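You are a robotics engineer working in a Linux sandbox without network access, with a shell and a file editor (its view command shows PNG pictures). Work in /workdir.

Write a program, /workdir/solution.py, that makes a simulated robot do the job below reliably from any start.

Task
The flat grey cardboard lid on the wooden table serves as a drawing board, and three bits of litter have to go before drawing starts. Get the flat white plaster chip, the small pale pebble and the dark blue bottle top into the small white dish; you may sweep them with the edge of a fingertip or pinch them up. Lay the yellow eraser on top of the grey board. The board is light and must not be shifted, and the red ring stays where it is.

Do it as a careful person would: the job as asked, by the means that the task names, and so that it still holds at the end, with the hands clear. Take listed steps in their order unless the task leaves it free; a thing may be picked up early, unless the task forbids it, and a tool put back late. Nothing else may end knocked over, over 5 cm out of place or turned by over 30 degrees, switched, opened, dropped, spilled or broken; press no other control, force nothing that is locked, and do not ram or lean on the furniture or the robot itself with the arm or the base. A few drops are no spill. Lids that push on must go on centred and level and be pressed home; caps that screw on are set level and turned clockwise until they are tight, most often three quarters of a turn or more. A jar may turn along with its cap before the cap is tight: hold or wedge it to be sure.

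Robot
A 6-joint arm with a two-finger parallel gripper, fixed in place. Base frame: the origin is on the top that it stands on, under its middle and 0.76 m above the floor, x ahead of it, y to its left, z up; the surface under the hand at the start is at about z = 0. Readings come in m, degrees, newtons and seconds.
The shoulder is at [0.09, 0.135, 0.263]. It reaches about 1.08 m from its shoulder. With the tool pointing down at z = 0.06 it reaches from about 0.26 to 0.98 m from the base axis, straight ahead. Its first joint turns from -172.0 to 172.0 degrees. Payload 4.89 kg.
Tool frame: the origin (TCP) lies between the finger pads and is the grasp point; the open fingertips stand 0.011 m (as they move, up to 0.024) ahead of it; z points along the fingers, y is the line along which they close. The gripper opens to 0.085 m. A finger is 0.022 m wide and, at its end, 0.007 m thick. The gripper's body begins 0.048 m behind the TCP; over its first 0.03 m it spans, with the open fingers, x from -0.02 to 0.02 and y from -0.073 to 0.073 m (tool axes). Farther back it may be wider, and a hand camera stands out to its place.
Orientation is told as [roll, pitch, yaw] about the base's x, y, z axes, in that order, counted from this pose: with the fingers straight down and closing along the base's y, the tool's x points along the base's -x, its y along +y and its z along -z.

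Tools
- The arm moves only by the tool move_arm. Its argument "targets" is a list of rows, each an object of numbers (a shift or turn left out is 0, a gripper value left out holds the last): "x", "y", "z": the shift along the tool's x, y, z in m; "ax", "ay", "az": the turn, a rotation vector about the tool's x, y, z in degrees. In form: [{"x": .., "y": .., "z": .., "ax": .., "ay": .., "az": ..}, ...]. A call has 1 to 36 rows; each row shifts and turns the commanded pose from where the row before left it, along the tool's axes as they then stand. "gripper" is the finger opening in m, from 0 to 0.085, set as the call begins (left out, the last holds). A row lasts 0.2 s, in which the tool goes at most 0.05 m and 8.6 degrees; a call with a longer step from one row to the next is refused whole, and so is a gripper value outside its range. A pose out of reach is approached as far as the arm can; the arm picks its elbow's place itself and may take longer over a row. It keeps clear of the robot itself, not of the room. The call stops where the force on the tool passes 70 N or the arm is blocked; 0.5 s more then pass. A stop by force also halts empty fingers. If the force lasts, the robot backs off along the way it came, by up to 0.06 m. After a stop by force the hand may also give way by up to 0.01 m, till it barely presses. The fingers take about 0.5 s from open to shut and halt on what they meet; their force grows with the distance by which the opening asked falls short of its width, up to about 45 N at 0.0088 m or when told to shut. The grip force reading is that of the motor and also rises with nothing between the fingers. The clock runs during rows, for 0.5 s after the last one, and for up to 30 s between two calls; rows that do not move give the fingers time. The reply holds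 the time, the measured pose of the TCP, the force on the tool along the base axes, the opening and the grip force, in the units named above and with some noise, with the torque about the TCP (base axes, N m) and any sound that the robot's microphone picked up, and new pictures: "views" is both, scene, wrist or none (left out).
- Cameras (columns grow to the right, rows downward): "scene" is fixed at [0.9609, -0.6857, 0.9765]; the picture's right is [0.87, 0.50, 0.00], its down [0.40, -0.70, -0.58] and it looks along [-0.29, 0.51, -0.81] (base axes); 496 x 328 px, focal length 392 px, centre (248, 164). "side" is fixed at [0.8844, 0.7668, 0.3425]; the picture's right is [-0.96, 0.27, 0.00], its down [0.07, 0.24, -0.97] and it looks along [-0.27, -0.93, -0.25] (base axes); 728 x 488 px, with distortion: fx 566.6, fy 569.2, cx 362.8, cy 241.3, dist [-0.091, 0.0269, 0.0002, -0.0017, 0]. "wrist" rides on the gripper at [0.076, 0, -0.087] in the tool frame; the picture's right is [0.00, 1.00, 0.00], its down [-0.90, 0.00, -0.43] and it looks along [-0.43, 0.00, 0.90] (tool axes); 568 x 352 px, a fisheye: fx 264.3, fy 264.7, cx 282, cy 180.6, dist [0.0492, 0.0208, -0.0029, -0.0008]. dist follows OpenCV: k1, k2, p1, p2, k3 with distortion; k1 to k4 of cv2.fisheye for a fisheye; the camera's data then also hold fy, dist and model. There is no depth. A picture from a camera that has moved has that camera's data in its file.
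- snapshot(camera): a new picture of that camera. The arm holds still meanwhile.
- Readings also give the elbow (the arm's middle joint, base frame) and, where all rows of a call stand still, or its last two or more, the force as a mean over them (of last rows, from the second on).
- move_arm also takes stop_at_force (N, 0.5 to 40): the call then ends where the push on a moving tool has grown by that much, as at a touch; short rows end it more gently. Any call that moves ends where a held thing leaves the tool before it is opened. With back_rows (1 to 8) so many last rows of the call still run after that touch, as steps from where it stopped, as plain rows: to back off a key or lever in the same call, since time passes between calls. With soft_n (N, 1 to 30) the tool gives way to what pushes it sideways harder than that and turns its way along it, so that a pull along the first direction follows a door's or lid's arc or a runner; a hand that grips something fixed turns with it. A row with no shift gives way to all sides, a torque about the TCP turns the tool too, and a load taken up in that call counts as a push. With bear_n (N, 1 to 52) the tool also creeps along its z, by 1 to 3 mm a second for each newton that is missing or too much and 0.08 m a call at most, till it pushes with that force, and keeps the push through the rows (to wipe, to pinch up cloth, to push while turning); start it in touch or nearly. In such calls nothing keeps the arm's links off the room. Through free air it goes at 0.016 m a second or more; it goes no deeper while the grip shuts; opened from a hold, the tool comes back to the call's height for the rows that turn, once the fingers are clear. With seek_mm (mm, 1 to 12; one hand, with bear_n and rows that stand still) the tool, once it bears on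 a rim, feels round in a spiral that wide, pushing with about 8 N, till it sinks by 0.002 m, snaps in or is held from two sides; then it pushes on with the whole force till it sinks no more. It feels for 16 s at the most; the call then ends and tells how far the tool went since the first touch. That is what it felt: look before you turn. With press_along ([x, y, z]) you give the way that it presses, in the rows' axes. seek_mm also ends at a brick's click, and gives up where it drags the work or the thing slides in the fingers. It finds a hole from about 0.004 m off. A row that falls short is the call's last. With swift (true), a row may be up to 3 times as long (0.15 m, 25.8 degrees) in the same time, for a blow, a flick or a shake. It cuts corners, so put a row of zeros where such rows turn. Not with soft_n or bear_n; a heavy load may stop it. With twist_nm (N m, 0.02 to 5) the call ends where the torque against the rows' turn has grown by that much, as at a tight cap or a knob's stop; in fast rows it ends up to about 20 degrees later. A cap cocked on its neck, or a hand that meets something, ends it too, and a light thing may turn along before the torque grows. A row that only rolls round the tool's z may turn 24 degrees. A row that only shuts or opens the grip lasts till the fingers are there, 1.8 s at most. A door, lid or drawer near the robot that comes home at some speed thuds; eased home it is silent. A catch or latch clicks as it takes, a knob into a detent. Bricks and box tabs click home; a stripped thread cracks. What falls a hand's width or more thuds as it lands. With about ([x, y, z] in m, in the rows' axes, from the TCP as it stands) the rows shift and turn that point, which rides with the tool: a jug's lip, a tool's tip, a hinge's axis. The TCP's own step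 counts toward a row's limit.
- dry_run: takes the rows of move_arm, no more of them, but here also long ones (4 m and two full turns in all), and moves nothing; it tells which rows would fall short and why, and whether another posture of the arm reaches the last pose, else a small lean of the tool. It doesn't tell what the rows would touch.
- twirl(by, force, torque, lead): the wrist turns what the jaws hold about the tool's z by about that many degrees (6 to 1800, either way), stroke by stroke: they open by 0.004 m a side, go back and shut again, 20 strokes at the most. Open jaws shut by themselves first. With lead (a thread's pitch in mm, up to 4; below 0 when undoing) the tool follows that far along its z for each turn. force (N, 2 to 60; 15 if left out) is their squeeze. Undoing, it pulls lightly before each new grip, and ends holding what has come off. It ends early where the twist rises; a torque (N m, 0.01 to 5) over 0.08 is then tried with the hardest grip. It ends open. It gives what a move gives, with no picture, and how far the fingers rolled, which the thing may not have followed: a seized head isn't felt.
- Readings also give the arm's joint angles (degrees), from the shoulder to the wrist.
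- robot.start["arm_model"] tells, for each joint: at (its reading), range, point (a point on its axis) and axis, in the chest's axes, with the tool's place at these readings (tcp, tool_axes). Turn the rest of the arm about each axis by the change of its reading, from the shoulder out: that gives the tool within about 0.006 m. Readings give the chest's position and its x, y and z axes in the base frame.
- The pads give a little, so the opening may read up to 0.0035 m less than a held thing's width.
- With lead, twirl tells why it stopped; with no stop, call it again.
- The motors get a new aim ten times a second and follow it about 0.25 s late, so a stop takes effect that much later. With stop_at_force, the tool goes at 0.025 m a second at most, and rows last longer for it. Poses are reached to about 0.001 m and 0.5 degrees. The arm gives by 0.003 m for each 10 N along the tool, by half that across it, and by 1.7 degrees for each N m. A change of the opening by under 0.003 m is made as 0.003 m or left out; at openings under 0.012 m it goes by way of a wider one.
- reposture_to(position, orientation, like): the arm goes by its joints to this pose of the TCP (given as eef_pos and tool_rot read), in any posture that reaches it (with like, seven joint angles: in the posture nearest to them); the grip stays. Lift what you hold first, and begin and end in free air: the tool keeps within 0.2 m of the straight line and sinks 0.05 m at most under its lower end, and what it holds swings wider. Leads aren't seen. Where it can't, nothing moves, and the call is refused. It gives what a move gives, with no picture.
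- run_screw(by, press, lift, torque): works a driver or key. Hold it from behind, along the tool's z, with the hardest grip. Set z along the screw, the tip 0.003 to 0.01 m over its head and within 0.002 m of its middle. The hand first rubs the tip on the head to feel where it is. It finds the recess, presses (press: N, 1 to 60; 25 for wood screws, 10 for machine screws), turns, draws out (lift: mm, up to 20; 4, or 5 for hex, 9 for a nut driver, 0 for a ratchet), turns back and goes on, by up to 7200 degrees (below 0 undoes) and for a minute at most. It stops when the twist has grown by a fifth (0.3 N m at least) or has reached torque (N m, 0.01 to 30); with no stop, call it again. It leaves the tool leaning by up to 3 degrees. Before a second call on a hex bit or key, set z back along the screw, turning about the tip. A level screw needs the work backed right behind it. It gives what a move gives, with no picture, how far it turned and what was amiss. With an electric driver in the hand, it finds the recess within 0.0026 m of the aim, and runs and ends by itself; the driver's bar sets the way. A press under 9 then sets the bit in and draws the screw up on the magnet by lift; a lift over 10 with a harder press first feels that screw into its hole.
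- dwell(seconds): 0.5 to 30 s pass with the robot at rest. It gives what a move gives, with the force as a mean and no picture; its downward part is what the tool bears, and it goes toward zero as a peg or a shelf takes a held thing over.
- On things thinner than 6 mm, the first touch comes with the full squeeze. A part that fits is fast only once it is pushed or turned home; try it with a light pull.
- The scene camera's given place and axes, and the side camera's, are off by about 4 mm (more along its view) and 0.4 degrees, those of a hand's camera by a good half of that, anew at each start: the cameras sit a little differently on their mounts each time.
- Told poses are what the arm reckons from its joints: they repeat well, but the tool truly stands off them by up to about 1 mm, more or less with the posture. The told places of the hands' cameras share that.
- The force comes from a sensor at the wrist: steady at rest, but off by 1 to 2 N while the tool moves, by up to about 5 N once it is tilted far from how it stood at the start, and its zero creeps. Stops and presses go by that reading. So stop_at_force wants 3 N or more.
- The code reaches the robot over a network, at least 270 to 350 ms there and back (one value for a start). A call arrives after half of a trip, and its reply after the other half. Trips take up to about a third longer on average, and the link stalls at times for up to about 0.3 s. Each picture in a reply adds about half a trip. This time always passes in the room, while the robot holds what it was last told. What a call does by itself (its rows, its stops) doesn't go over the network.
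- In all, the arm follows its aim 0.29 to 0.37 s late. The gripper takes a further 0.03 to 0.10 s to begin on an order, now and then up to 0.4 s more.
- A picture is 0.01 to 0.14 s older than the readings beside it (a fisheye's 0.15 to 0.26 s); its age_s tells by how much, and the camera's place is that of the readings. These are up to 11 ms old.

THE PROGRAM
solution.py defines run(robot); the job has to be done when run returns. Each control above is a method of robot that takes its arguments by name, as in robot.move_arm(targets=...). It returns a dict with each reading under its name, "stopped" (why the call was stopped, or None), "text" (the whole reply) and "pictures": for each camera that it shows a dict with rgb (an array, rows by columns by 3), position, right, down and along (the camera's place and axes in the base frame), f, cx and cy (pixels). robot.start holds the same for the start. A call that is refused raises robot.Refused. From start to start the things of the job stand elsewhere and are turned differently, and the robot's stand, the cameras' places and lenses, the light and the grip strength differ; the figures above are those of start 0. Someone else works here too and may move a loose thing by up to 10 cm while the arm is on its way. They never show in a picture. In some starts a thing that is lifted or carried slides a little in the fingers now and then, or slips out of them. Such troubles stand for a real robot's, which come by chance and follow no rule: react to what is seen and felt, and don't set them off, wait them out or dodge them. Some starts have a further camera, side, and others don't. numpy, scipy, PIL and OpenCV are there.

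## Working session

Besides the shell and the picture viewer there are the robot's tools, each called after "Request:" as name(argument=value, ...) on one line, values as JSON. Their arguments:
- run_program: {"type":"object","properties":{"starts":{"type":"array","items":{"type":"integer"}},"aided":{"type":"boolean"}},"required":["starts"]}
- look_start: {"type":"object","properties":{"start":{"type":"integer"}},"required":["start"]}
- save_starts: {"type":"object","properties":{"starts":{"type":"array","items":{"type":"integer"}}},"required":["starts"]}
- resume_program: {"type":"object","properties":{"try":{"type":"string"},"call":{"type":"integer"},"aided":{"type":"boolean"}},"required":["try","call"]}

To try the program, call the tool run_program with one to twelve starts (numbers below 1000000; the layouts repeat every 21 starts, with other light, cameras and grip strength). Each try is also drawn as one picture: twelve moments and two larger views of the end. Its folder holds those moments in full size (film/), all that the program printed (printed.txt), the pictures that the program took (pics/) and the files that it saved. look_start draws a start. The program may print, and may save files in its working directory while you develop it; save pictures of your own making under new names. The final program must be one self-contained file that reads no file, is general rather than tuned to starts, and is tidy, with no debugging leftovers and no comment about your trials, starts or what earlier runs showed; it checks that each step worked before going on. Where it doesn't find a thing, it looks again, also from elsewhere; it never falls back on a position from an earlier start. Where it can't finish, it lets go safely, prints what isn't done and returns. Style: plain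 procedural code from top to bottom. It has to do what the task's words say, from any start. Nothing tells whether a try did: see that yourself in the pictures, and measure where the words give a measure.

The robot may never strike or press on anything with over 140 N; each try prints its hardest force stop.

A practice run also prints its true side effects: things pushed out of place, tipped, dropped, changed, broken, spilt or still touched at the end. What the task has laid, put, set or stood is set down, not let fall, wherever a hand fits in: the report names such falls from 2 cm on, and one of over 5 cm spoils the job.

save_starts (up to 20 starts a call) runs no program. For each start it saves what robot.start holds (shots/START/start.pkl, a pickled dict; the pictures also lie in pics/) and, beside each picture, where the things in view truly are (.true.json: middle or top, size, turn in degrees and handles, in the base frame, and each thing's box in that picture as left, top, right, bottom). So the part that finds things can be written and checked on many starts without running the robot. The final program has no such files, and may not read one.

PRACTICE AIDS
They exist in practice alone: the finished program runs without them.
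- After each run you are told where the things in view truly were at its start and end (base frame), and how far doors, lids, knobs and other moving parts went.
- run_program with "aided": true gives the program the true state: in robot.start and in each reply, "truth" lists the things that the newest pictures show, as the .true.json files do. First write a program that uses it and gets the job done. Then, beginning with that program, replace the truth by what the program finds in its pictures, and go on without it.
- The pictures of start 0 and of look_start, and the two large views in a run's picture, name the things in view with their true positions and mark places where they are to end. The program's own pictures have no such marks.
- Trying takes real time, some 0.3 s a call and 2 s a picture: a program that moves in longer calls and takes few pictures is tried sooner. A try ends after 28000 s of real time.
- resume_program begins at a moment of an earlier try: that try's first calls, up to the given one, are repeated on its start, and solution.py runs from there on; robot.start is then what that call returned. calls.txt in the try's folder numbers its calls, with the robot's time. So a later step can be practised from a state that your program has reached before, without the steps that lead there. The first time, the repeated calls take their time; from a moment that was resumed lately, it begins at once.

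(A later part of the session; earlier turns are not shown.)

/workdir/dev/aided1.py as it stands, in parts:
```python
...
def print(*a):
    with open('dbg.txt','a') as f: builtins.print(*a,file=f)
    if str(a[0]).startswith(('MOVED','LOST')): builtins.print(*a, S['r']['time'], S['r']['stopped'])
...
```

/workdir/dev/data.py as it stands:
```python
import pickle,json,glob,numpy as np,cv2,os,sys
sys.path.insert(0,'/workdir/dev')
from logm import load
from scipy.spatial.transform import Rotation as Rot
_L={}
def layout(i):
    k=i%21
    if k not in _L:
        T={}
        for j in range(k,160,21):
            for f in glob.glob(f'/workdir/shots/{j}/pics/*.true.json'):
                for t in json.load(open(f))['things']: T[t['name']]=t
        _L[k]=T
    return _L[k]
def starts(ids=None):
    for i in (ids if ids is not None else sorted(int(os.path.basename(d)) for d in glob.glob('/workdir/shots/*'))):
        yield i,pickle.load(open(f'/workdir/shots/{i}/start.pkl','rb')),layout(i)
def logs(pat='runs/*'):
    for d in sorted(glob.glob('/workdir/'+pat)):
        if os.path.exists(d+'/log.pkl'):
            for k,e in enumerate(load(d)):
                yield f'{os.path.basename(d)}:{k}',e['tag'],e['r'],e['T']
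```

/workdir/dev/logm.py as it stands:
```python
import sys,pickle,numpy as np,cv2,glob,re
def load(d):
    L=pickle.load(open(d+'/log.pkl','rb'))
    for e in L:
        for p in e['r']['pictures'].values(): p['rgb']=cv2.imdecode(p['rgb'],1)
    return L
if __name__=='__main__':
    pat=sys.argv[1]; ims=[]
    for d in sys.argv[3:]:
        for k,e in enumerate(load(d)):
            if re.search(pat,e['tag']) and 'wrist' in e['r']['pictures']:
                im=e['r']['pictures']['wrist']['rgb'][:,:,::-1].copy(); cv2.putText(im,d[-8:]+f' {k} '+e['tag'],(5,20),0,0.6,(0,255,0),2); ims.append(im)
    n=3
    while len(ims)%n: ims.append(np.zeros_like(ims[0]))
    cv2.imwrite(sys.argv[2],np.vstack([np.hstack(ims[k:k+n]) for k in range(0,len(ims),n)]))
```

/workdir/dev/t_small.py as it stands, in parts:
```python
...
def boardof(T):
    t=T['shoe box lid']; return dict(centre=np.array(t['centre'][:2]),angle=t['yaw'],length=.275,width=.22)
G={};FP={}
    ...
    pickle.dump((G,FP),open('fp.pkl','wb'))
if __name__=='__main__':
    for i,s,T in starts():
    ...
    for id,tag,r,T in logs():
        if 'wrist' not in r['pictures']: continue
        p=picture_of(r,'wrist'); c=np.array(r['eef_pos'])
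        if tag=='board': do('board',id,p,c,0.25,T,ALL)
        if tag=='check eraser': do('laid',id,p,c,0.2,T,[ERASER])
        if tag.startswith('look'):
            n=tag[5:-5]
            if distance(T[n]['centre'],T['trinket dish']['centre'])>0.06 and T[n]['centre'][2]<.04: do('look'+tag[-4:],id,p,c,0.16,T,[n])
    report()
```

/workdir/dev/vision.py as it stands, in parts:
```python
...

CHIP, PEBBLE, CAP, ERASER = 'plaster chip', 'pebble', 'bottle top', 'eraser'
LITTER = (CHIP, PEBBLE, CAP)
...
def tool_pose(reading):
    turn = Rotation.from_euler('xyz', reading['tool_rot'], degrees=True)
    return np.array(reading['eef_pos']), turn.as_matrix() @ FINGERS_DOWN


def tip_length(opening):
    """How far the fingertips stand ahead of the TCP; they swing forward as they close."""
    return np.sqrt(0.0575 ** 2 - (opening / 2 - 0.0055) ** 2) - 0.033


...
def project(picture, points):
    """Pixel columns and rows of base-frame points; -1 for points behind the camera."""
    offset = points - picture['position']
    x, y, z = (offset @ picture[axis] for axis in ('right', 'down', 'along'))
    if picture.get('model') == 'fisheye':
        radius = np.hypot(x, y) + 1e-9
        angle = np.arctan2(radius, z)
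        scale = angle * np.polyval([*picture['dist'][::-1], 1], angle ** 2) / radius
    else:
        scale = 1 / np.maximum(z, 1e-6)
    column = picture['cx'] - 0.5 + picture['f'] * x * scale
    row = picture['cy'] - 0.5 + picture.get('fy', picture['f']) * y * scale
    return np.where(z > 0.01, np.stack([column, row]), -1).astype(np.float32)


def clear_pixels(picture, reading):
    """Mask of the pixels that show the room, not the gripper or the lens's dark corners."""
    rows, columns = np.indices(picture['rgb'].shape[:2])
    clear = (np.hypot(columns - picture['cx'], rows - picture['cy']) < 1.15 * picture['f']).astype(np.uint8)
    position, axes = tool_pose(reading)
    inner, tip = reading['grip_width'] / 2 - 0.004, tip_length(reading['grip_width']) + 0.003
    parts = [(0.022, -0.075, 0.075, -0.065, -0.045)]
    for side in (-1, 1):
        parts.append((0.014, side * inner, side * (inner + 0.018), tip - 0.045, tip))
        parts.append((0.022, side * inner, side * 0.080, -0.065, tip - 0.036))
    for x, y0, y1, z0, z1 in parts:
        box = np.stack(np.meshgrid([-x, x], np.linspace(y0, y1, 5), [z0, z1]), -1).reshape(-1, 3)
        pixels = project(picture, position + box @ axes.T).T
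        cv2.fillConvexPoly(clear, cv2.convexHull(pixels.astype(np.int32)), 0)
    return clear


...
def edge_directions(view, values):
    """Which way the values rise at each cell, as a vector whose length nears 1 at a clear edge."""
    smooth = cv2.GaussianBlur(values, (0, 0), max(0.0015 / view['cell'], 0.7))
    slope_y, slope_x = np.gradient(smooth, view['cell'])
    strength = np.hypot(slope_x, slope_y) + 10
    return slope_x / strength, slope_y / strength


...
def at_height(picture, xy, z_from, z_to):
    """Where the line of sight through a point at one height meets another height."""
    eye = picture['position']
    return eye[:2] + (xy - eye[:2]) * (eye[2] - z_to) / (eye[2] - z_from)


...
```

View /workdir/dev/m1.png

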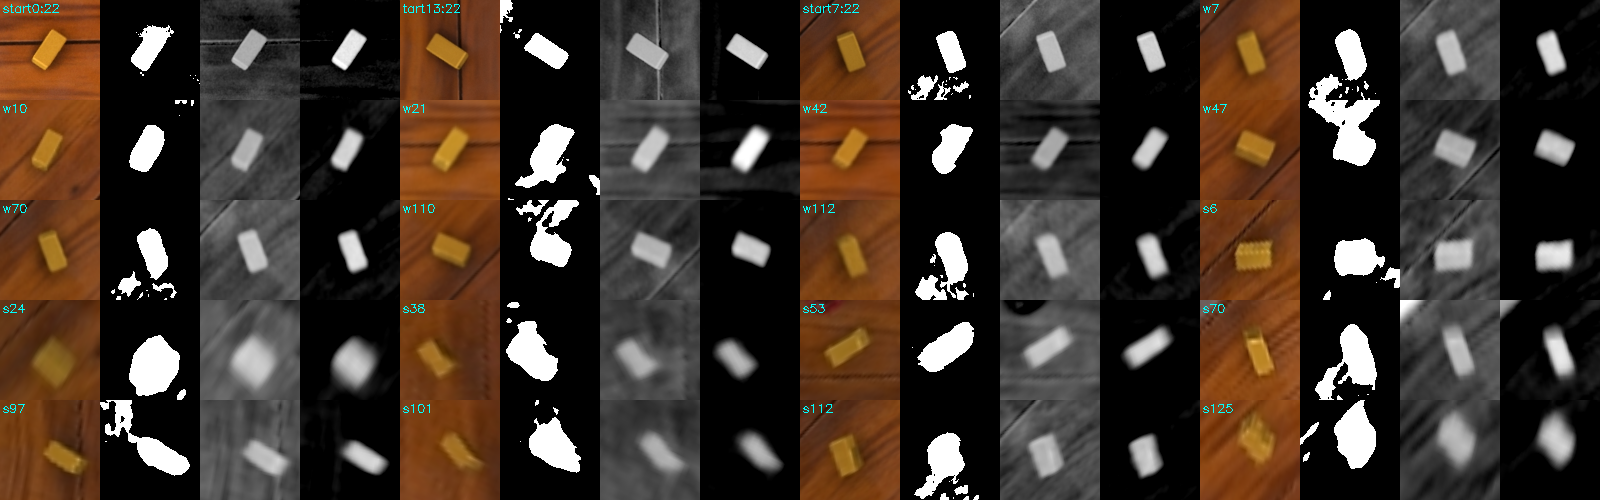

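```bash
cd /workdir/dev; cat > prog.py <<'E'
"""Pinch three bits of litter off the drawing board into the dish, then lay the eraser on the board.

The scene camera tells roughly where things are, the wrist camera fixes each place just before the
hand goes there, and every height is felt by a light touch. Lengths are in metres, angles in degrees.
"""
import cv2
import numpy as np
from scipy.spatial.transform import Rotation

CHIP, PEBBLE, CAP, ERASER = 'plaster chip', 'pebble', 'bottle top', 'eraser'
BOARD, DISH, RING = 'board', 'dish', 'ring'
LITTER = (CHIP, PEBBLE, CAP)

# Length, width and height of the things.
SIZE = {CHIP: (0.039, 0.019, 0.005), PEBBLE: (0.030, 0.016, 0.011), CAP: (0.028, 0.028, 0.011),
        ERASER: (0.035, 0.018, 0.010), BOARD: (0.275, 0.220, 0.028), DISH: (0.110, 0.110, 0.024)}
BOARD_TOP, DISH_RIM, DISH_RADIUS = SIZE[BOARD][2], SIZE[DISH][2], SIZE[DISH][0] / 2
DISH_FLOOR, DISH_FLOOR_RADIUS = 0.008, 0.030

# How far over a thing's underside the fingertips take it.
GRIP_HEIGHT = {CHIP: 0.0012, PEBBLE: 0.0025, CAP: 0.004, ERASER: 0.002}

# The hand is steered by its pinch point, where the shut fingertips end.
PINCH = 0.0243
FINGERS_DOWN = np.diag([-1.0, 1.0, -1.0])
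OPEN, SQUEEZE, FINGER_WIDTH, FINGER_THICKNESS = 0.085, 0.005, 0.022, 0.007
CARRY_HEIGHT, TRAVEL_HEIGHT, PARK_HEIGHT = 0.052, 0.09, 0.22
MOST_ROWS = 36

# The arm: first axis, shoulder height, sideways offset, wrist links, and the stretch it is held to.
FIRST_AXIS, SHOULDER_HEIGHT, ARM_OFFSET = np.array([0.06, 0.0]), 0.263, 0.133
WRIST_LINK, HAND_LINK, STRETCH = 0.0997, 0.242 + PINCH, 0.805
NEAREST, FARTHEST = 0.24, 1.04

ATTEMPTS = 6


# ---------------------------------------------------------------- geometry

def unit(angle):
    return np.array([np.cos(np.radians(angle)), np.sin(np.radians(angle))])


def wrap(angle, about=0.0, period=180.0):
    return about + (angle - about + period / 2) % period - period / 2


def outward(xy):
    """The direction from the arm's first axis to a place."""
    return np.degrees(np.arctan2(xy[1] - FIRST_AXIS[1], xy[0] - FIRST_AXIS[0]))


def distance(a, b):
    return float(np.hypot(a[0] - b[0], a[1] - b[1]))


def shape(kind, centre=(0.0, 0.0), angle=0.0, **more):
    """A thing's outline seen from above, with its length along the angle."""
    return {'kind': kind, 'centre': np.array(centre[:2], float), 'angle': float(angle), 'ground': 0.0,
            'length': SIZE[kind][0], 'width': SIZE[kind][1], **more}


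def outside(thing, points):
    """How far points lie outside a thing's outline; negative inside."""
    corner = 0.0 if thing['kind'] in (BOARD, ERASER) else thing['width'] / 2
    offset = np.asarray(points)[..., :2] - thing['centre']
    along = np.abs(offset @ unit(thing['angle'])) - thing['length'] / 2 + corner
    across = np.abs(offset @ unit(thing['angle'] + 90)) - thing['width'] / 2 + corner
    beyond = np.hypot(np.maximum(along, 0), np.maximum(across, 0))
    return beyond + np.minimum(np.maximum(along, across), 0) - corner


def square_grid(half, cell):
    steps = np.arange(-round(half / cell), round(half / cell) + 1) * cell
    return np.stack(np.meshgrid(steps, steps), -1)


def finger_points(yaw, opening):
    """The fingertips' footprint around the pinch point."""
    return np.array([along * unit(yaw) + side * (opening / 2 + depth) * unit(yaw + 90)
                     for along in np.linspace(-FINGER_WIDTH / 2, FINGER_WIDTH / 2, 5)
                     for side in (-1, 1) for depth in (0, FINGER_THICKNESS)])


def tip_length(opening):
    """How far the fingertips stand ahead of the TCP; they swing forward as they close."""
    return np.sqrt(0.0575 ** 2 - (opening / 2 - 0.0055) ** 2) - 0.033


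def tool_pose(reading):
    turn = Rotation.from_euler('xyz', reading['tool_rot'], degrees=True)
    return np.array(reading['eef_pos']), turn.as_matrix() @ FINGERS_DOWN


def pose_for(point, yaw):
    """TCP and tool axes for a pinch point: fingers down, leaning outward only as much as the reach needs."""
    plane = np.sqrt(max(distance(point, FIRST_AXIS) ** 2 - ARM_OFFSET ** 2, 0.0))
    for lean in np.radians(np.arange(0, 30, 0.5)):
        out = plane - HAND_LINK * np.sin(lean) - WRIST_LINK * np.cos(lean)
        up = point[2] + HAND_LINK * np.cos(lean) - WRIST_LINK * np.sin(lean) - SHOULDER_HEIGHT
        if np.hypot(out, up) < STRETCH:
            break
    hinge = unit(outward(point) - np.degrees(np.arctan2(ARM_OFFSET, plane)) - 90)
    turn = Rotation.from_rotvec(lean * np.array([*hinge, 0])) * Rotation.from_euler('z', yaw, degrees=True)
    axes = turn.as_matrix() @ FINGERS_DOWN
    return point - PINCH * axes[:, 2], axes


# ---------------------------------------------------------------- pictures

def project(picture, points):
    """Pixel columns and rows of base-frame points; -1 for points behind the camera."""
    offset = points - picture['position']
    x, y, z = (offset @ picture[axis] for axis in ('right', 'down', 'along'))
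    if picture.get('model') == 'fisheye':
        radius = np.hypot(x, y) + 1e-9
        angle = np.arctan2(radius, z)
        scale = angle * np.polyval([*picture['dist'][::-1], 1], angle ** 2) / radius
    else:
        scale = 1 / np.maximum(z, 1e-6)
    column = picture['cx'] - 0.5 + picture['f'] * x * scale
    row = picture['cy'] - 0.5 + picture.get('fy', picture['f']) * y * scale
    return np.where(z > 0.01, np.stack([column, row]), -1).astype(np.float32)


def at_height(picture, xy, z_from, z_to):
    """Where the line of sight through a point at one height meets another height."""
    eye = picture['position']
    return eye[:2] + (xy - eye[:2]) * (eye[2] - z_to) / (eye[2] - z_from)


def clear_pixels(picture, reading):
    """Mask of the wrist camera's pixels that show neither the hand, its load nor the lens's dark corners."""
    rows, columns = np.indices(picture['rgb'].shape[:2])
    clear = (np.hypot(columns - picture['cx'], rows - picture['cy']) < 1.15 * picture['f']).astype(np.uint8)
    position, axes = tool_pose(reading)
    inner, tip = reading['grip_width'] / 2 - 0.004, tip_length(reading['grip_width']) + 0.003
    parts = [(0.022, -0.075, 0.075, -0.065, -0.045)]
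    if reading['grip_width'] < OPEN / 2:
        parts.append((0.022, -inner - 0.004, inner + 0.004, -0.045, tip))
    for side in (-1, 1):
        parts.append((0.014, side * inner, side * (inner + 0.018), tip - 0.045, tip))
        parts.append((0.022, side * inner, side * 0.080, -0.065, tip - 0.036))
    for x, y0, y1, z0, z1 in parts:
        box = np.stack(np.meshgrid([-x, x], np.linspace(y0, y1, 5), [z0, z1]), -1).reshape(-1, 3)
        pixels = project(picture, position + box @ axes.T).T
        cv2.fillConvexPoly(clear, cv2.convexHull(pixels.astype(np.int32)), 0)
    return clear


def picture_of(reading, camera, mount_error=(0.0, 0.0, 0.0)):
    picture = dict(reading['pictures'][camera])
    picture['clear'] = np.ones(picture['rgb'].shape[:2], np.uint8)
    if camera == 'wrist':
        picture['position'] = picture['position'] - tool_pose(reading)[1] @ mount_error
        picture['clear'] = clear_pixels(picture, reading)
    return picture


def top_view(picture, centre, half, z, cell):
    """The picture redrawn as a map of the level plane at height z.

    'light' is the logarithm of green; 'red' and 'blue' are those of red and of blue over green."""
    xy = square_grid(half, cell) + centre[:2]
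    columns, rows = project(picture, np.dstack([xy, np.full(xy.shape[:2], z)]))
    rgb = cv2.GaussianBlur(picture['rgb'].astype(np.float32), (0, 0), 0.7)
    rgb = cv2.remap(rgb, columns, rows, cv2.INTER_LINEAR, borderMode=cv2.BORDER_REPLICATE)
    red, green, blue = np.log(rgb + 4).transpose(2, 0, 1)
    seen = cv2.remap(picture['clear'], columns, rows, cv2.INTER_NEAREST) > 0
    return {'xy': xy, 'cell': cell, 'seen': seen, 'light': green, 'red': red - green, 'blue': blue - green}


def slide(values, kernel):
    return cv2.filter2D(values.astype(np.float32), -1, kernel.astype(np.float32), borderType=cv2.BORDER_CONSTANT)


def share_seen(view, stencil):
    return slide(view['seen'], stencil / stencil.sum())


def mean_under(view, values, stencil):
    """Mean of the seen values under a stencil laid on each cell."""
    return slide(values * view['seen'], stencil / stencil.sum()) / np.maximum(share_seen(view, stencil), 0.05)


def spread_under(view, values, stencil):
    return np.sqrt(np.maximum(mean_under(view, values ** 2, stencil) - mean_under(view, values, stencil) ** 2, 0))


def edge_directions(view, values):
    """Which way the values rise at each cell, as a vector whose length nears 1 at a clear edge."""
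    smooth = cv2.GaussianBlur(values, (0, 0), max(0.0015 / view['cell'], 0.7))
    slope_y, slope_x = np.gradient(smooth, view['cell'])
    strength = np.hypot(slope_x, slope_y) + 10
    return slope_x / strength, slope_y / strength


def morph(view, values, operation, diameter):
    size = 2 * max(round(diameter / view['cell'] / 2), 1) + 1
    values = values.astype(np.uint8) if values.dtype == bool else values
    return cv2.morphologyEx(values, operation, cv2.getStructuringElement(cv2.MORPH_ELLIPSE, (size, size)))


def best_matches(view, kind, scores, angles, least):
    """Up to three separate peaks of the score maps (one map for each angle), best first."""
    best, which, found = np.max(scores, 0), np.argmax(scores, 0), []
    while best.max() > least and len(found) < 3:
        cell = np.unravel_index(best.argmax(), best.shape)
        found.append(shape(kind, view['xy'][cell], angles[which[cell]], score=float(best[cell])))
        best[np.linalg.norm(view['xy'] - view['xy'][cell], axis=-1) < SIZE[kind][1]] = -1
    return found


def is_wood(view):
    return view['red'] > np.clip(0.3 + 0.25 * (view['light'] - 4.6), 0.22, 0.5)


def is_grey(view):
    return np.exp(-((view['red'] - 0.11) / 0.14) ** 4 - (view['blue'] / 0.1) ** 4
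                  - ((view['light'] - 4.55) / 0.65) ** 4)


# ---------------------------------------------------------------- finding things in a picture

def match_board(picture, centre, half, cell, angles, least):
    view = top_view(picture, centre, half, BOARD_TOP, cell)
    grey, points, scores = is_grey(view), square_grid(0.18, cell), []
    edges = [edge_directions(view, values) for values in (view['light'], 2 * view['red'])]
    for angle in angles:
        gap = outside(shape(BOARD, angle=angle), points)
        outline = 0
        for normal, size in zip((unit(angle), unit(angle + 90)), SIZE[BOARD]):
            crossing = np.max([np.abs(x * normal[0] + y * normal[1]) for x, y in edges], 0)
            sides = (np.abs(gap) < cell) & (np.abs(points @ normal) > size / 2 - cell)
            outline += mean_under(view, crossing, sides) / 2
        face = mean_under(view, grey, gap < 0) * np.minimum(share_seen(view, gap < 0) / 0.7, 1)
        scores.append(face * outline / (1 + (spread_under(view, view['red'], gap < -0.012) / 0.05) ** 2))
    return best_matches(view, BOARD, scores, angles, least)


def find_boards(picture, centre, half):
    """Even grey rectangles of the board's size."""
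    found = []
    for rough in match_board(picture, centre, half + 0.15, 0.008, np.arange(0, 180, 6), 0.1):
        found += match_board(picture, rough['centre'], 0.22, 0.003, rough['angle'] + np.arange(-6, 7, 1.5), 0.28)[:1]
    return found


def find_dishes(picture, centre, half):
    """Even white discs of the dish's size with a round rim."""
    cell = max(half / 250, 0.001)
    view = top_view(picture, centre, half + DISH_RADIUS, DISH_RIM, cell)
    rise_x, rise_y = edge_directions(view, view['light'] - 2 * view['red'])
    strength = np.hypot(rise_x, rise_y) * view['seen']
    points = square_grid(DISH_RADIUS + 0.006, cell)
    radius = np.linalg.norm(points, axis=-1)
    # Tripled angles reward only those edges that face the middle closely.
    rising, inward = 3 * np.arctan2(rise_y, rise_x), 3 * np.arctan2(-points[..., 1], -points[..., 0])
    roundness = []
    for size in DISH_RADIUS * np.array([0.96, 1.0, 1.04]):
        rim = np.exp(-((radius - size) / cell) ** 2)
        facing = sum(slide(strength * wave(rising), rim * wave(inward)) for wave in (np.cos, np.sin))
        roundness.append(facing / rim.sum() / np.maximum(share_seen(view, rim), 0.7))
    wall = (radius > DISH_FLOOR_RADIUS + 0.004) & (radius < DISH_RADIUS - 0.008)
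    white = (np.abs(view['red'] - 0.1) < 0.18) & (np.abs(view['blue'] + 0.13) < 0.17) & (view['light'] > 4.4)
    whiteness = mean_under(view, white, wall) ** 2 / (1 + (spread_under(view, view['red'], wall) / 0.1) ** 2)
    return best_matches(view, DISH, [np.max(roundness, 0) * whiteness], [0], 0.35)


def patches(view, mask, least_area):
    """The convex outlines of a mask's patches, each as a mask."""
    hulls = map(cv2.convexHull, cv2.findContours(mask, cv2.RETR_EXTERNAL, cv2.CHAIN_APPROX_SIMPLE)[0])
    return [cv2.fillConvexPoly(np.zeros_like(mask), hull, 1) for hull in hulls
            if least_area < cv2.contourArea(hull) * view['cell'] ** 2 < 0.002]


def coloured_patches(view):
    """Patches in the colours of the small things, as pairs of kind and mask."""
    light, red, blue = view['light'], view['red'], view['blue']
    raised = morph(view, light + blue / 2, cv2.MORPH_TOPHAT, 0.03) > 0.3
    pale = raised & (red < 0.3) & (blue < 0.02) & (blue > -0.45) & (light > 4.5)
    pale = morph(view, pale & view['seen'], cv2.MORPH_OPEN, 0.002)
    found = []
    for body in patches(view, pale, 0.00035):
        core = morph(view, body, cv2.MORPH_ERODE, 0.005) > 0
        if core.any() and light[core].std() < 0.1:
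            found.append((CHIP, body))
            pale[body > 0] = 0
    yellow = np.clip(40 * (light - 2.5 * red - blue), 0, 255).astype(np.uint8)
    usual = cv2.medianBlur(yellow, 2 * round(0.035 / view['cell']) + 1)
    masks = {PEBBLE: pale > 0,
             CAP: (blue > 0.03 + 0.4 * np.maximum(red, 0.1)) & (light < 4.9),
             ERASER: (yellow > usual + 22.0) & (blue < -0.55) & (red < 0.55),
             RING: (red > 0.5) & (red + blue > 0.4)}
    for kind, mask in masks.items():
        mask = morph(view, morph(view, mask & view['seen'], cv2.MORPH_OPEN, 0.002), cv2.MORPH_CLOSE, 0.007)
        found += [(kind, body) for body in patches(view, mask, 0.00012)]
    return found


def find_small_things(picture, centre, half, board, dish):
    """Small things with the height that they lie at, and a score for their size and surroundings."""
    plane = 0.005
    view = top_view(picture, centre, half, plane, max(half / 400, 0.0007))
    over_board = outside(board, at_height(picture, view['xy'], plane, BOARD_TOP + 0.005))
    over_dish = outside(dish, at_height(picture, view['xy'], plane, DISH_RIM))
    over_table = (over_board > 0.005) & (over_dish > 0.005)
    wood, grey, things = is_wood(view), is_grey(view), []
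    for kind, body in coloured_patches(view):
        gap = cv2.distanceTransform(1 - body, cv2.DIST_L2, 3) * view['cell']
        around = (gap > 0.004) & (gap < 0.015) & view['seen']
        if over_board[body > 0].mean() < 0:
            ground, backing = BOARD_TOP, grey[around & (over_board < 0)]
        elif over_dish[body > 0].mean() < 0:
            ground, backing = DISH_FLOOR, np.array([kind == ERASER])
        else:
            ground, backing = 0.0, wood[around & over_table]
        points = at_height(picture, view['xy'][body > 0], plane, ground + 0.005)
        long_axis = np.linalg.eigh(np.cov(points.T))[1][:, 1]
        angle = np.degrees(np.arctan2(long_axis[1], long_axis[0]))
        thing = {'kind': kind, 'centre': points.mean(0), 'angle': angle, 'ground': ground, 'score': 0.0,
                 'length': np.ptp(points @ unit(angle)), 'width': np.ptp(points @ unit(angle + 90))}
        if kind in SIZE and backing.size and backing.mean() > 0.55:
            length, width, _ = SIZE[kind]
            misfit = (np.log(thing['length'] / length) / 0.45) ** 2 + (np.log(thing['width'] / width) / 0.7) ** 2
            thing['score'] = backing.mean() * np.exp(-misfit)
        things.append(thing)
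    return things


def dish_contents(picture, dish):
    """The bits of litter that lie in the dish, by name."""
    plane, cell = DISH_FLOOR + 0.006, 0.001
    view = top_view(picture, dish['centre'], DISH_RADIUS + 0.01, plane, cell)
    view['seen'] &= outside(dish, at_height(picture, view['xy'], plane, DISH_RIM)) < -0.004
    if not view['seen'].any():
        return {}
    light = view['light'] - np.median(view['light'][view['seen']])
    tint = np.median(view['blue'][view['seen']]) - view['blue']
    contents = {}
    dark_blue = morph(view, (tint < -0.08) & (light < -0.4) & view['seen'], cv2.MORPH_CLOSE, 0.007)
    for body in sorted(patches(view, dark_blue, 0.0002), key=np.sum)[-1:]:
        contents[CAP] = shape(CAP, view['xy'][body > 0].mean(0))
        view['seen'] &= morph(view, body, cv2.MORPH_DILATE, 0.003) == 0
    speckle = np.abs(light - cv2.GaussianBlur(light, (0, 0), 0.002 / cell))
    creamy = np.clip(tint, -0.04, 0.07) + 0.15 * light
    points, angles = square_grid(0.024, cell), np.arange(0, 180, 15)
    scores = {PEBBLE: [], CHIP: []}
    for angle in angles:
        body = outside(shape(PEBBLE, angle=angle), points) < -0.002
        scores[PEBBLE].append(slide(np.minimum(speckle, 0.15) * (tint > 0) * view['seen'], body / body.sum()))
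        gap = outside(shape(CHIP, angle=angle), points)
        across = points @ unit(angle + 90)
        flanks = [mean_under(view, creamy, (gap > 0) & (gap < 0.004) & (side * across > 0)) for side in (-1, 1)]
        contrast = mean_under(view, creamy, gap < -0.003) - np.max(flanks, 0)
        even = (spread_under(view, light, gap < -0.004) < 0.1) & (share_seen(view, gap < -0.003) > 0.7)
        scores[CHIP].append(contrast * even)
    for name, least in ((PEBBLE, PEBBLE_LEAST), (CHIP, CHIP_LEAST)):
        for thing in best_matches(view, name, scores[name], angles, least)[:1]:
            contents[name] = thing
    return contents
PEBBLE_LEAST=CHIP_LEAST=0
E
cat > t_dish.py <<'E'
from data import *
from prog import *
import sys
np.set_printoptions(precision=3,suppress=True,linewidth=220)
R={}
for id,tag,r,T in logs(sys.argv[1] if len(sys.argv)>1 else 'runs/*'):
    if 'wrist' not in r['pictures'] or distance(r['eef_pos'],T['trinket dish']['centre'])>0.05 or r['eef_pos'][2]>0.2 or tag.startswith(('over','lifted','look')): continue
    p=picture_of(r,'wrist'); d=find_dishes(p,np.array(r['eef_pos']),0.16)
    if not d: print('no dish',id,tag); continue
    c=dish_contents(p,d[0])
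    for n in LITTER:
        t=T[n]; inside=distance(t['centre'],T['trinket dish']['centre'])<0.05 and t['centre'][2]<0.03
        x=c.get(n); R.setdefault((n,inside,r['grip_width']<0.05),[]).append((x.get('score',1) if x else 0, distance(x['centre'],t['centre']) if x and inside else 0, abs(wrap(x['angle']-t['yaw']-90)) if x and inside else 0,id))
for k in sorted(R):
    a=np.array([x[:3] for x in R[k]]); print(k,len(a),'score',np.percentile(a[:,0],[0,10,50,90,100]),'err',np.percentile(a[:,1],[50,100]),'ang',np.percentile(a[:,2],[50,100]).round(),[x[3] for x in sorted(R[k],reverse=not k[1])[:2]])
E
python3 t_dish.py
cat > t_small2.py <<'E'
from data import *
from prog import *
np.set_printoptions(precision=3,suppress=True,linewidth=220)
G={};FP={}
def do(grp,id,p,c,h,T,want):
    b=T['shoe box lid']; th=find_small_things(p,c,h,shape(BOARD,b['centre'],b['yaw']),shape(DISH,T['trinket dish']['centre']))
    for n in want:
        t=T[n]; u,v=project(p,np.array(t['centre'],float)); 
        vis=20<u<p['rgb'].shape[1]-20 and 15<v<p['rgb'].shape[0]-15 and p['clear'][int(v)-12:int(v)+12,int(u)-12:int(u)+12].all() and np.abs(np.array(t['centre'][:2])-c[:2]).max()<h-.03
        m=[x for x in th if distance(x['centre'],t['centre'])<0.028 and x['kind']==n]
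        if vis and (n==ERASER or distance(t['centre'],T['trinket dish']['centre'])>0.055):
            x=max(m,key=lambda x:x['score']) if m else None
            G.setdefault((grp,n),[]).append((id,x and [1000*distance(x['centre'],t['centre']),abs(wrap(x['angle']-t['yaw']-90)),x['length']*1000,x['width']*1000,x['score']]))
    for x in th:
        if x['score']>0.2 and distance(x['centre'],T[x['kind']]['centre'])>0.028 and .24<np.hypot(*x['centre'])<1.04: FP.setdefault((grp,x['kind']),[]).append((round(float(x['score']),2),id,x['centre'].round(2).tolist()))
ALL=[CHIP,PEBBLE,CAP,ERASER]
def report():
    for k in sorted(G):
        a=np.array([x for _,x in G[k] if x]); miss=[i for i,x in G[k] if not x or x[4]<0.2]
        if len(a): q=np.percentile(a,[0,5,50,95,100],axis=0); print(k,len(a),'miss',len(miss),miss[:4],'err',q[2:,0].round(1),'ang',q[2:,1].round(),'L',q[::2,2].round(),'W',q[::2,3].round(),'sc',q[:3,4].round(2))
    for k,v in FP.items(): print('FP',k,len(v),sum(x[0]>.5 for x in v),sorted(v,key=lambda x:-x[0])[:2])
    pickle.dump((G,FP),open('fp.pkl','wb'))
if __name__=='__main__':
    for i,s,T in starts():
        do('scene',i,picture_of(s,'scene'),np.array((0.4,-0.2)),0.75,T,ALL)
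        do('wrist',i,picture_of(s,'wrist'),np.array(s['eef_pos']),0.35,T,ALL)
    for id,tag,r,T in logs('runs/01[01]*'):
        if 'wrist' not in r['pictures']: continue
        p=picture_of(r,'wrist'); c=np.array(r['eef_pos'])
        if tag=='board': do('board',id,p,c,0.25,T,ALL)
        if tag=='check eraser': do('laid',id,p,c,0.2,T,[ERASER])
        if tag.startswith('look'):
            n=tag[5:-5]
            if T[n]['centre'][2]<.04: do('look',id,p,c,0.16,T,[n])
    report()
E
python3 t_small2.py
```

```text
('bottle top', False, False) 47 score [0. 0. 0. 0. 0.] err [0. 0.] ang [0. 0.] ['011_start9:8', '011_start9:2']
('bottle top', False, True) 50 score [0. 0. 0. 0. 0.] err [0. 0.] ang [0. 0.] ['011_start9:6', '011_start9:18']
('bottle top', True, False) 16 score [1. 1. 1. 1. 1.] err [0.002 0.006] ang [44. 86.] ['011_start13:20', '010_start5:20']
('pebble', False, False) 31 score [0.015 0.016 0.023 0.047 0.05 ] err [0. 0.] ang [0. 0.] ['010_start4:8', '011_start10:8']
('pebble', False, True) 34 score [0.012 0.015 0.046 0.057 0.069] err [0. 0.] ang [0. 0.] ['010_start4:12', '011_start9:12']
('pebble', True, False) 32 score [0.083 0.086 0.096 0.111 0.12 ] err [0.003 0.007] ang [10. 34.] ['011_start15:14', '011_start14:14']
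('pebble', True, True) 16 score [0.089 0.091 0.1   0.117 0.122] err [0.003 0.007] ang [10. 31.] ['011_start9:18', '011_start15:18']
('plaster chip', False, False) 16 score [0.009 0.009 0.012 0.016 0.019] err [0. 0.] ang [0. 0.] ['011_start9:2', '011_start8:2']
('plaster chip', False, True) 15 score [0.011 0.011 0.016 0.021 0.023] err [0. 0.] ang [0. 0.] ['011_start10:6', '011_start13:6']
('plaster chip', True, False) 47 score [0.051 0.054 0.06  0.07  0.077] err [0.003 0.005] ang [3. 8.] ['010_start5:8', '010_start19:8']
('plaster chip', True, True) 35 score [0.053 0.056 0.061 0.071 0.08 ] err [0.003 0.01 ] ang [4. 7.] ['010_start5:12', '011_start8:12']
('board', 'bottle top') 16 miss 0 [] err [2.3 5.1 6.2] ang [53. 80. 83.] L [27. 32. 36.] W [25. 30. 32.] sc [0.7  0.72 0.88]
('board', 'eraser') 2 miss 0 [] err [1.5 1.8 1.8] ang [2. 2. 2.] L [38. 41. 44.] W [23. 25. 26.] sc [0.68 0.69 0.71]
('board', 'pebble') 16 miss 0 [] err [2.2 4.  5. ] ang [12. 17. 24.] L [24. 26. 29.] W [11. 15. 16.] sc [0.6  0.64 0.81]
('board', 'plaster chip') 16 miss 0 [] err [2.9 4.9 7.2] ang [2. 3. 3.] L [35. 37. 39.] W [18. 19. 21.] sc [0.58 0.81 0.97]
('laid', 'eraser') 16 miss 0 [] err [1.6 4.1 5.3] ang [0. 1. 1.] L [32. 34. 36.] W [16. 17. 18.] sc [0.57 0.64 0.92]
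('look', 'bottle top') 32 miss 0 [] err [2.  5.8 7. ] ang [51. 70. 72.] L [29. 33. 36.] W [27. 30. 32.] sc [0.6  0.68 0.81]
('look', 'eraser') 34 miss 0 [] err [2.3 5.  5.9] ang [1. 1. 2.] L [36. 38. 41.] W [19. 20. 22.] sc [0.82 0.86 0.93]
('look', 'pebble') 32 miss 0 [] err [2.5 4.5 6. ] ang [10. 16. 18.] L [24. 27. 33.] W [12. 15. 16.] sc [0.63 0.67 0.9 ]
('look', 'plaster chip') 32 miss 0 [] err [2.5 5.2 5.5] ang [1. 2. 3.] L [36. 38. 40.] W [18. 19. 20.] sc [0.6  0.78 0.97]
('scene', 'bottle top') 159 miss 6 [1, 25, 57, 81] err [ 6.3 14.1 21.9] ang [51. 85. 89.] L [24. 37. 50.] W [19. 29. 35.] sc [0.   0.25 0.61]
('scene', 'eraser') 159 miss 5 [8, 24, 100, 125] err [ 6.7 16.7 23.2] ang [ 4. 16. 47.] L [32. 41. 55.] W [17. 25. 40.] sc [0.   0.27 0.6 ]
('scene', 'pebble') 106 miss 76 [0, 1, 2, 4] err [ 7.1 15.3 25.2] ang [12. 43. 69.] L [14. 24. 35.] W [ 7. 11. 16.] sc [0.   0.07 0.4 ]
('scene', 'plaster chip') 159 miss 2 [21, 104] err [ 6.9 14.5 19.1] ang [ 2.  7. 11.] L [31. 37. 44.] W [15. 20. 24.] sc [0.   0.78 0.93]
('wrist', 'bottle top') 71 miss 0 [] err [2.4 5.7 9.1] ang [41. 83. 88.] L [28. 34. 41.] W [20. 30. 34.] sc [0.43 0.49 0.78]
('wrist', 'eraser') 60 miss 3 [32, 34, 134] err [3.1 6.  6.9] ang [1. 5. 6.] L [32. 39. 48.] W [17. 22. 30.] sc [0.   0.5  0.79]
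('wrist', 'pebble') 70 miss 12 [3, 18, 50, 64] err [ 3.2  8.3 10.8] ang [11. 59. 70.] L [14. 25. 33.] W [ 7. 14. 17.] sc [0.04 0.12 0.68]
('wrist', 'plaster chip') 73 miss 0 [] err [ 2.9  6.2 10. ] ang [2. 4. 5.] L [34. 37. 40.] W [16. 19. 23.] sc [0.6  0.86 0.97]
FP ('scene', 'pebble') 245 108 [(0.97, 89, [0.91, 0.32]), (0.96, 68, [0.82, 0.4])]
FP ('scene', 'plaster chip') 93 49 [(0.84, 141, [0.16, -0.61]), (0.83, 158, [-0.16, 0.32])]
FP ('scene', 'bottle top') 5 1 [(0.68, 1, [0.62, -0.35]), (0.5, 1, [0.47, -0.42])]
FP ('wrist', 'plaster chip') 28 14 [(0.94, 18, [0.06, -0.26]), (0.74, 66, [0.01, -0.34])]
FP ('wrist', 'pebble') 92 41 [(0.97, 20, [0.3, -0.93]), (0.97, 66, [0.24, -0.94])]
FP ('scene', 'eraser') 2 1 [(0.77, 135, [0.74, -0.17]), (0.26, 53, [-0.2, 0.19])]
FP ('board', 'pebble') 9 3 [(0.74, '010_start3:1', [0.45, -0.67]), (0.66, '011_start15:1', [0.63, -0.58])]
FP ('look', 'pebble') 8 4 [(0.58, '011_start11:16', [0.46, -0.13]), (0.58, '011_start8:15', [0.29, -0.45])]
FP ('look', 'plaster chip') 3 1 [(0.53, '010_start19:15', [0.21, -0.39]), (0.41, '011_start14:16', [0.56, -0.41])]
FP ('laid', 'pebble') 2 2 [(0.65, '011_start15:25', [0.44, -0.57]), (0.62, '011_start6:25', [0.27, -0.44])]
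```

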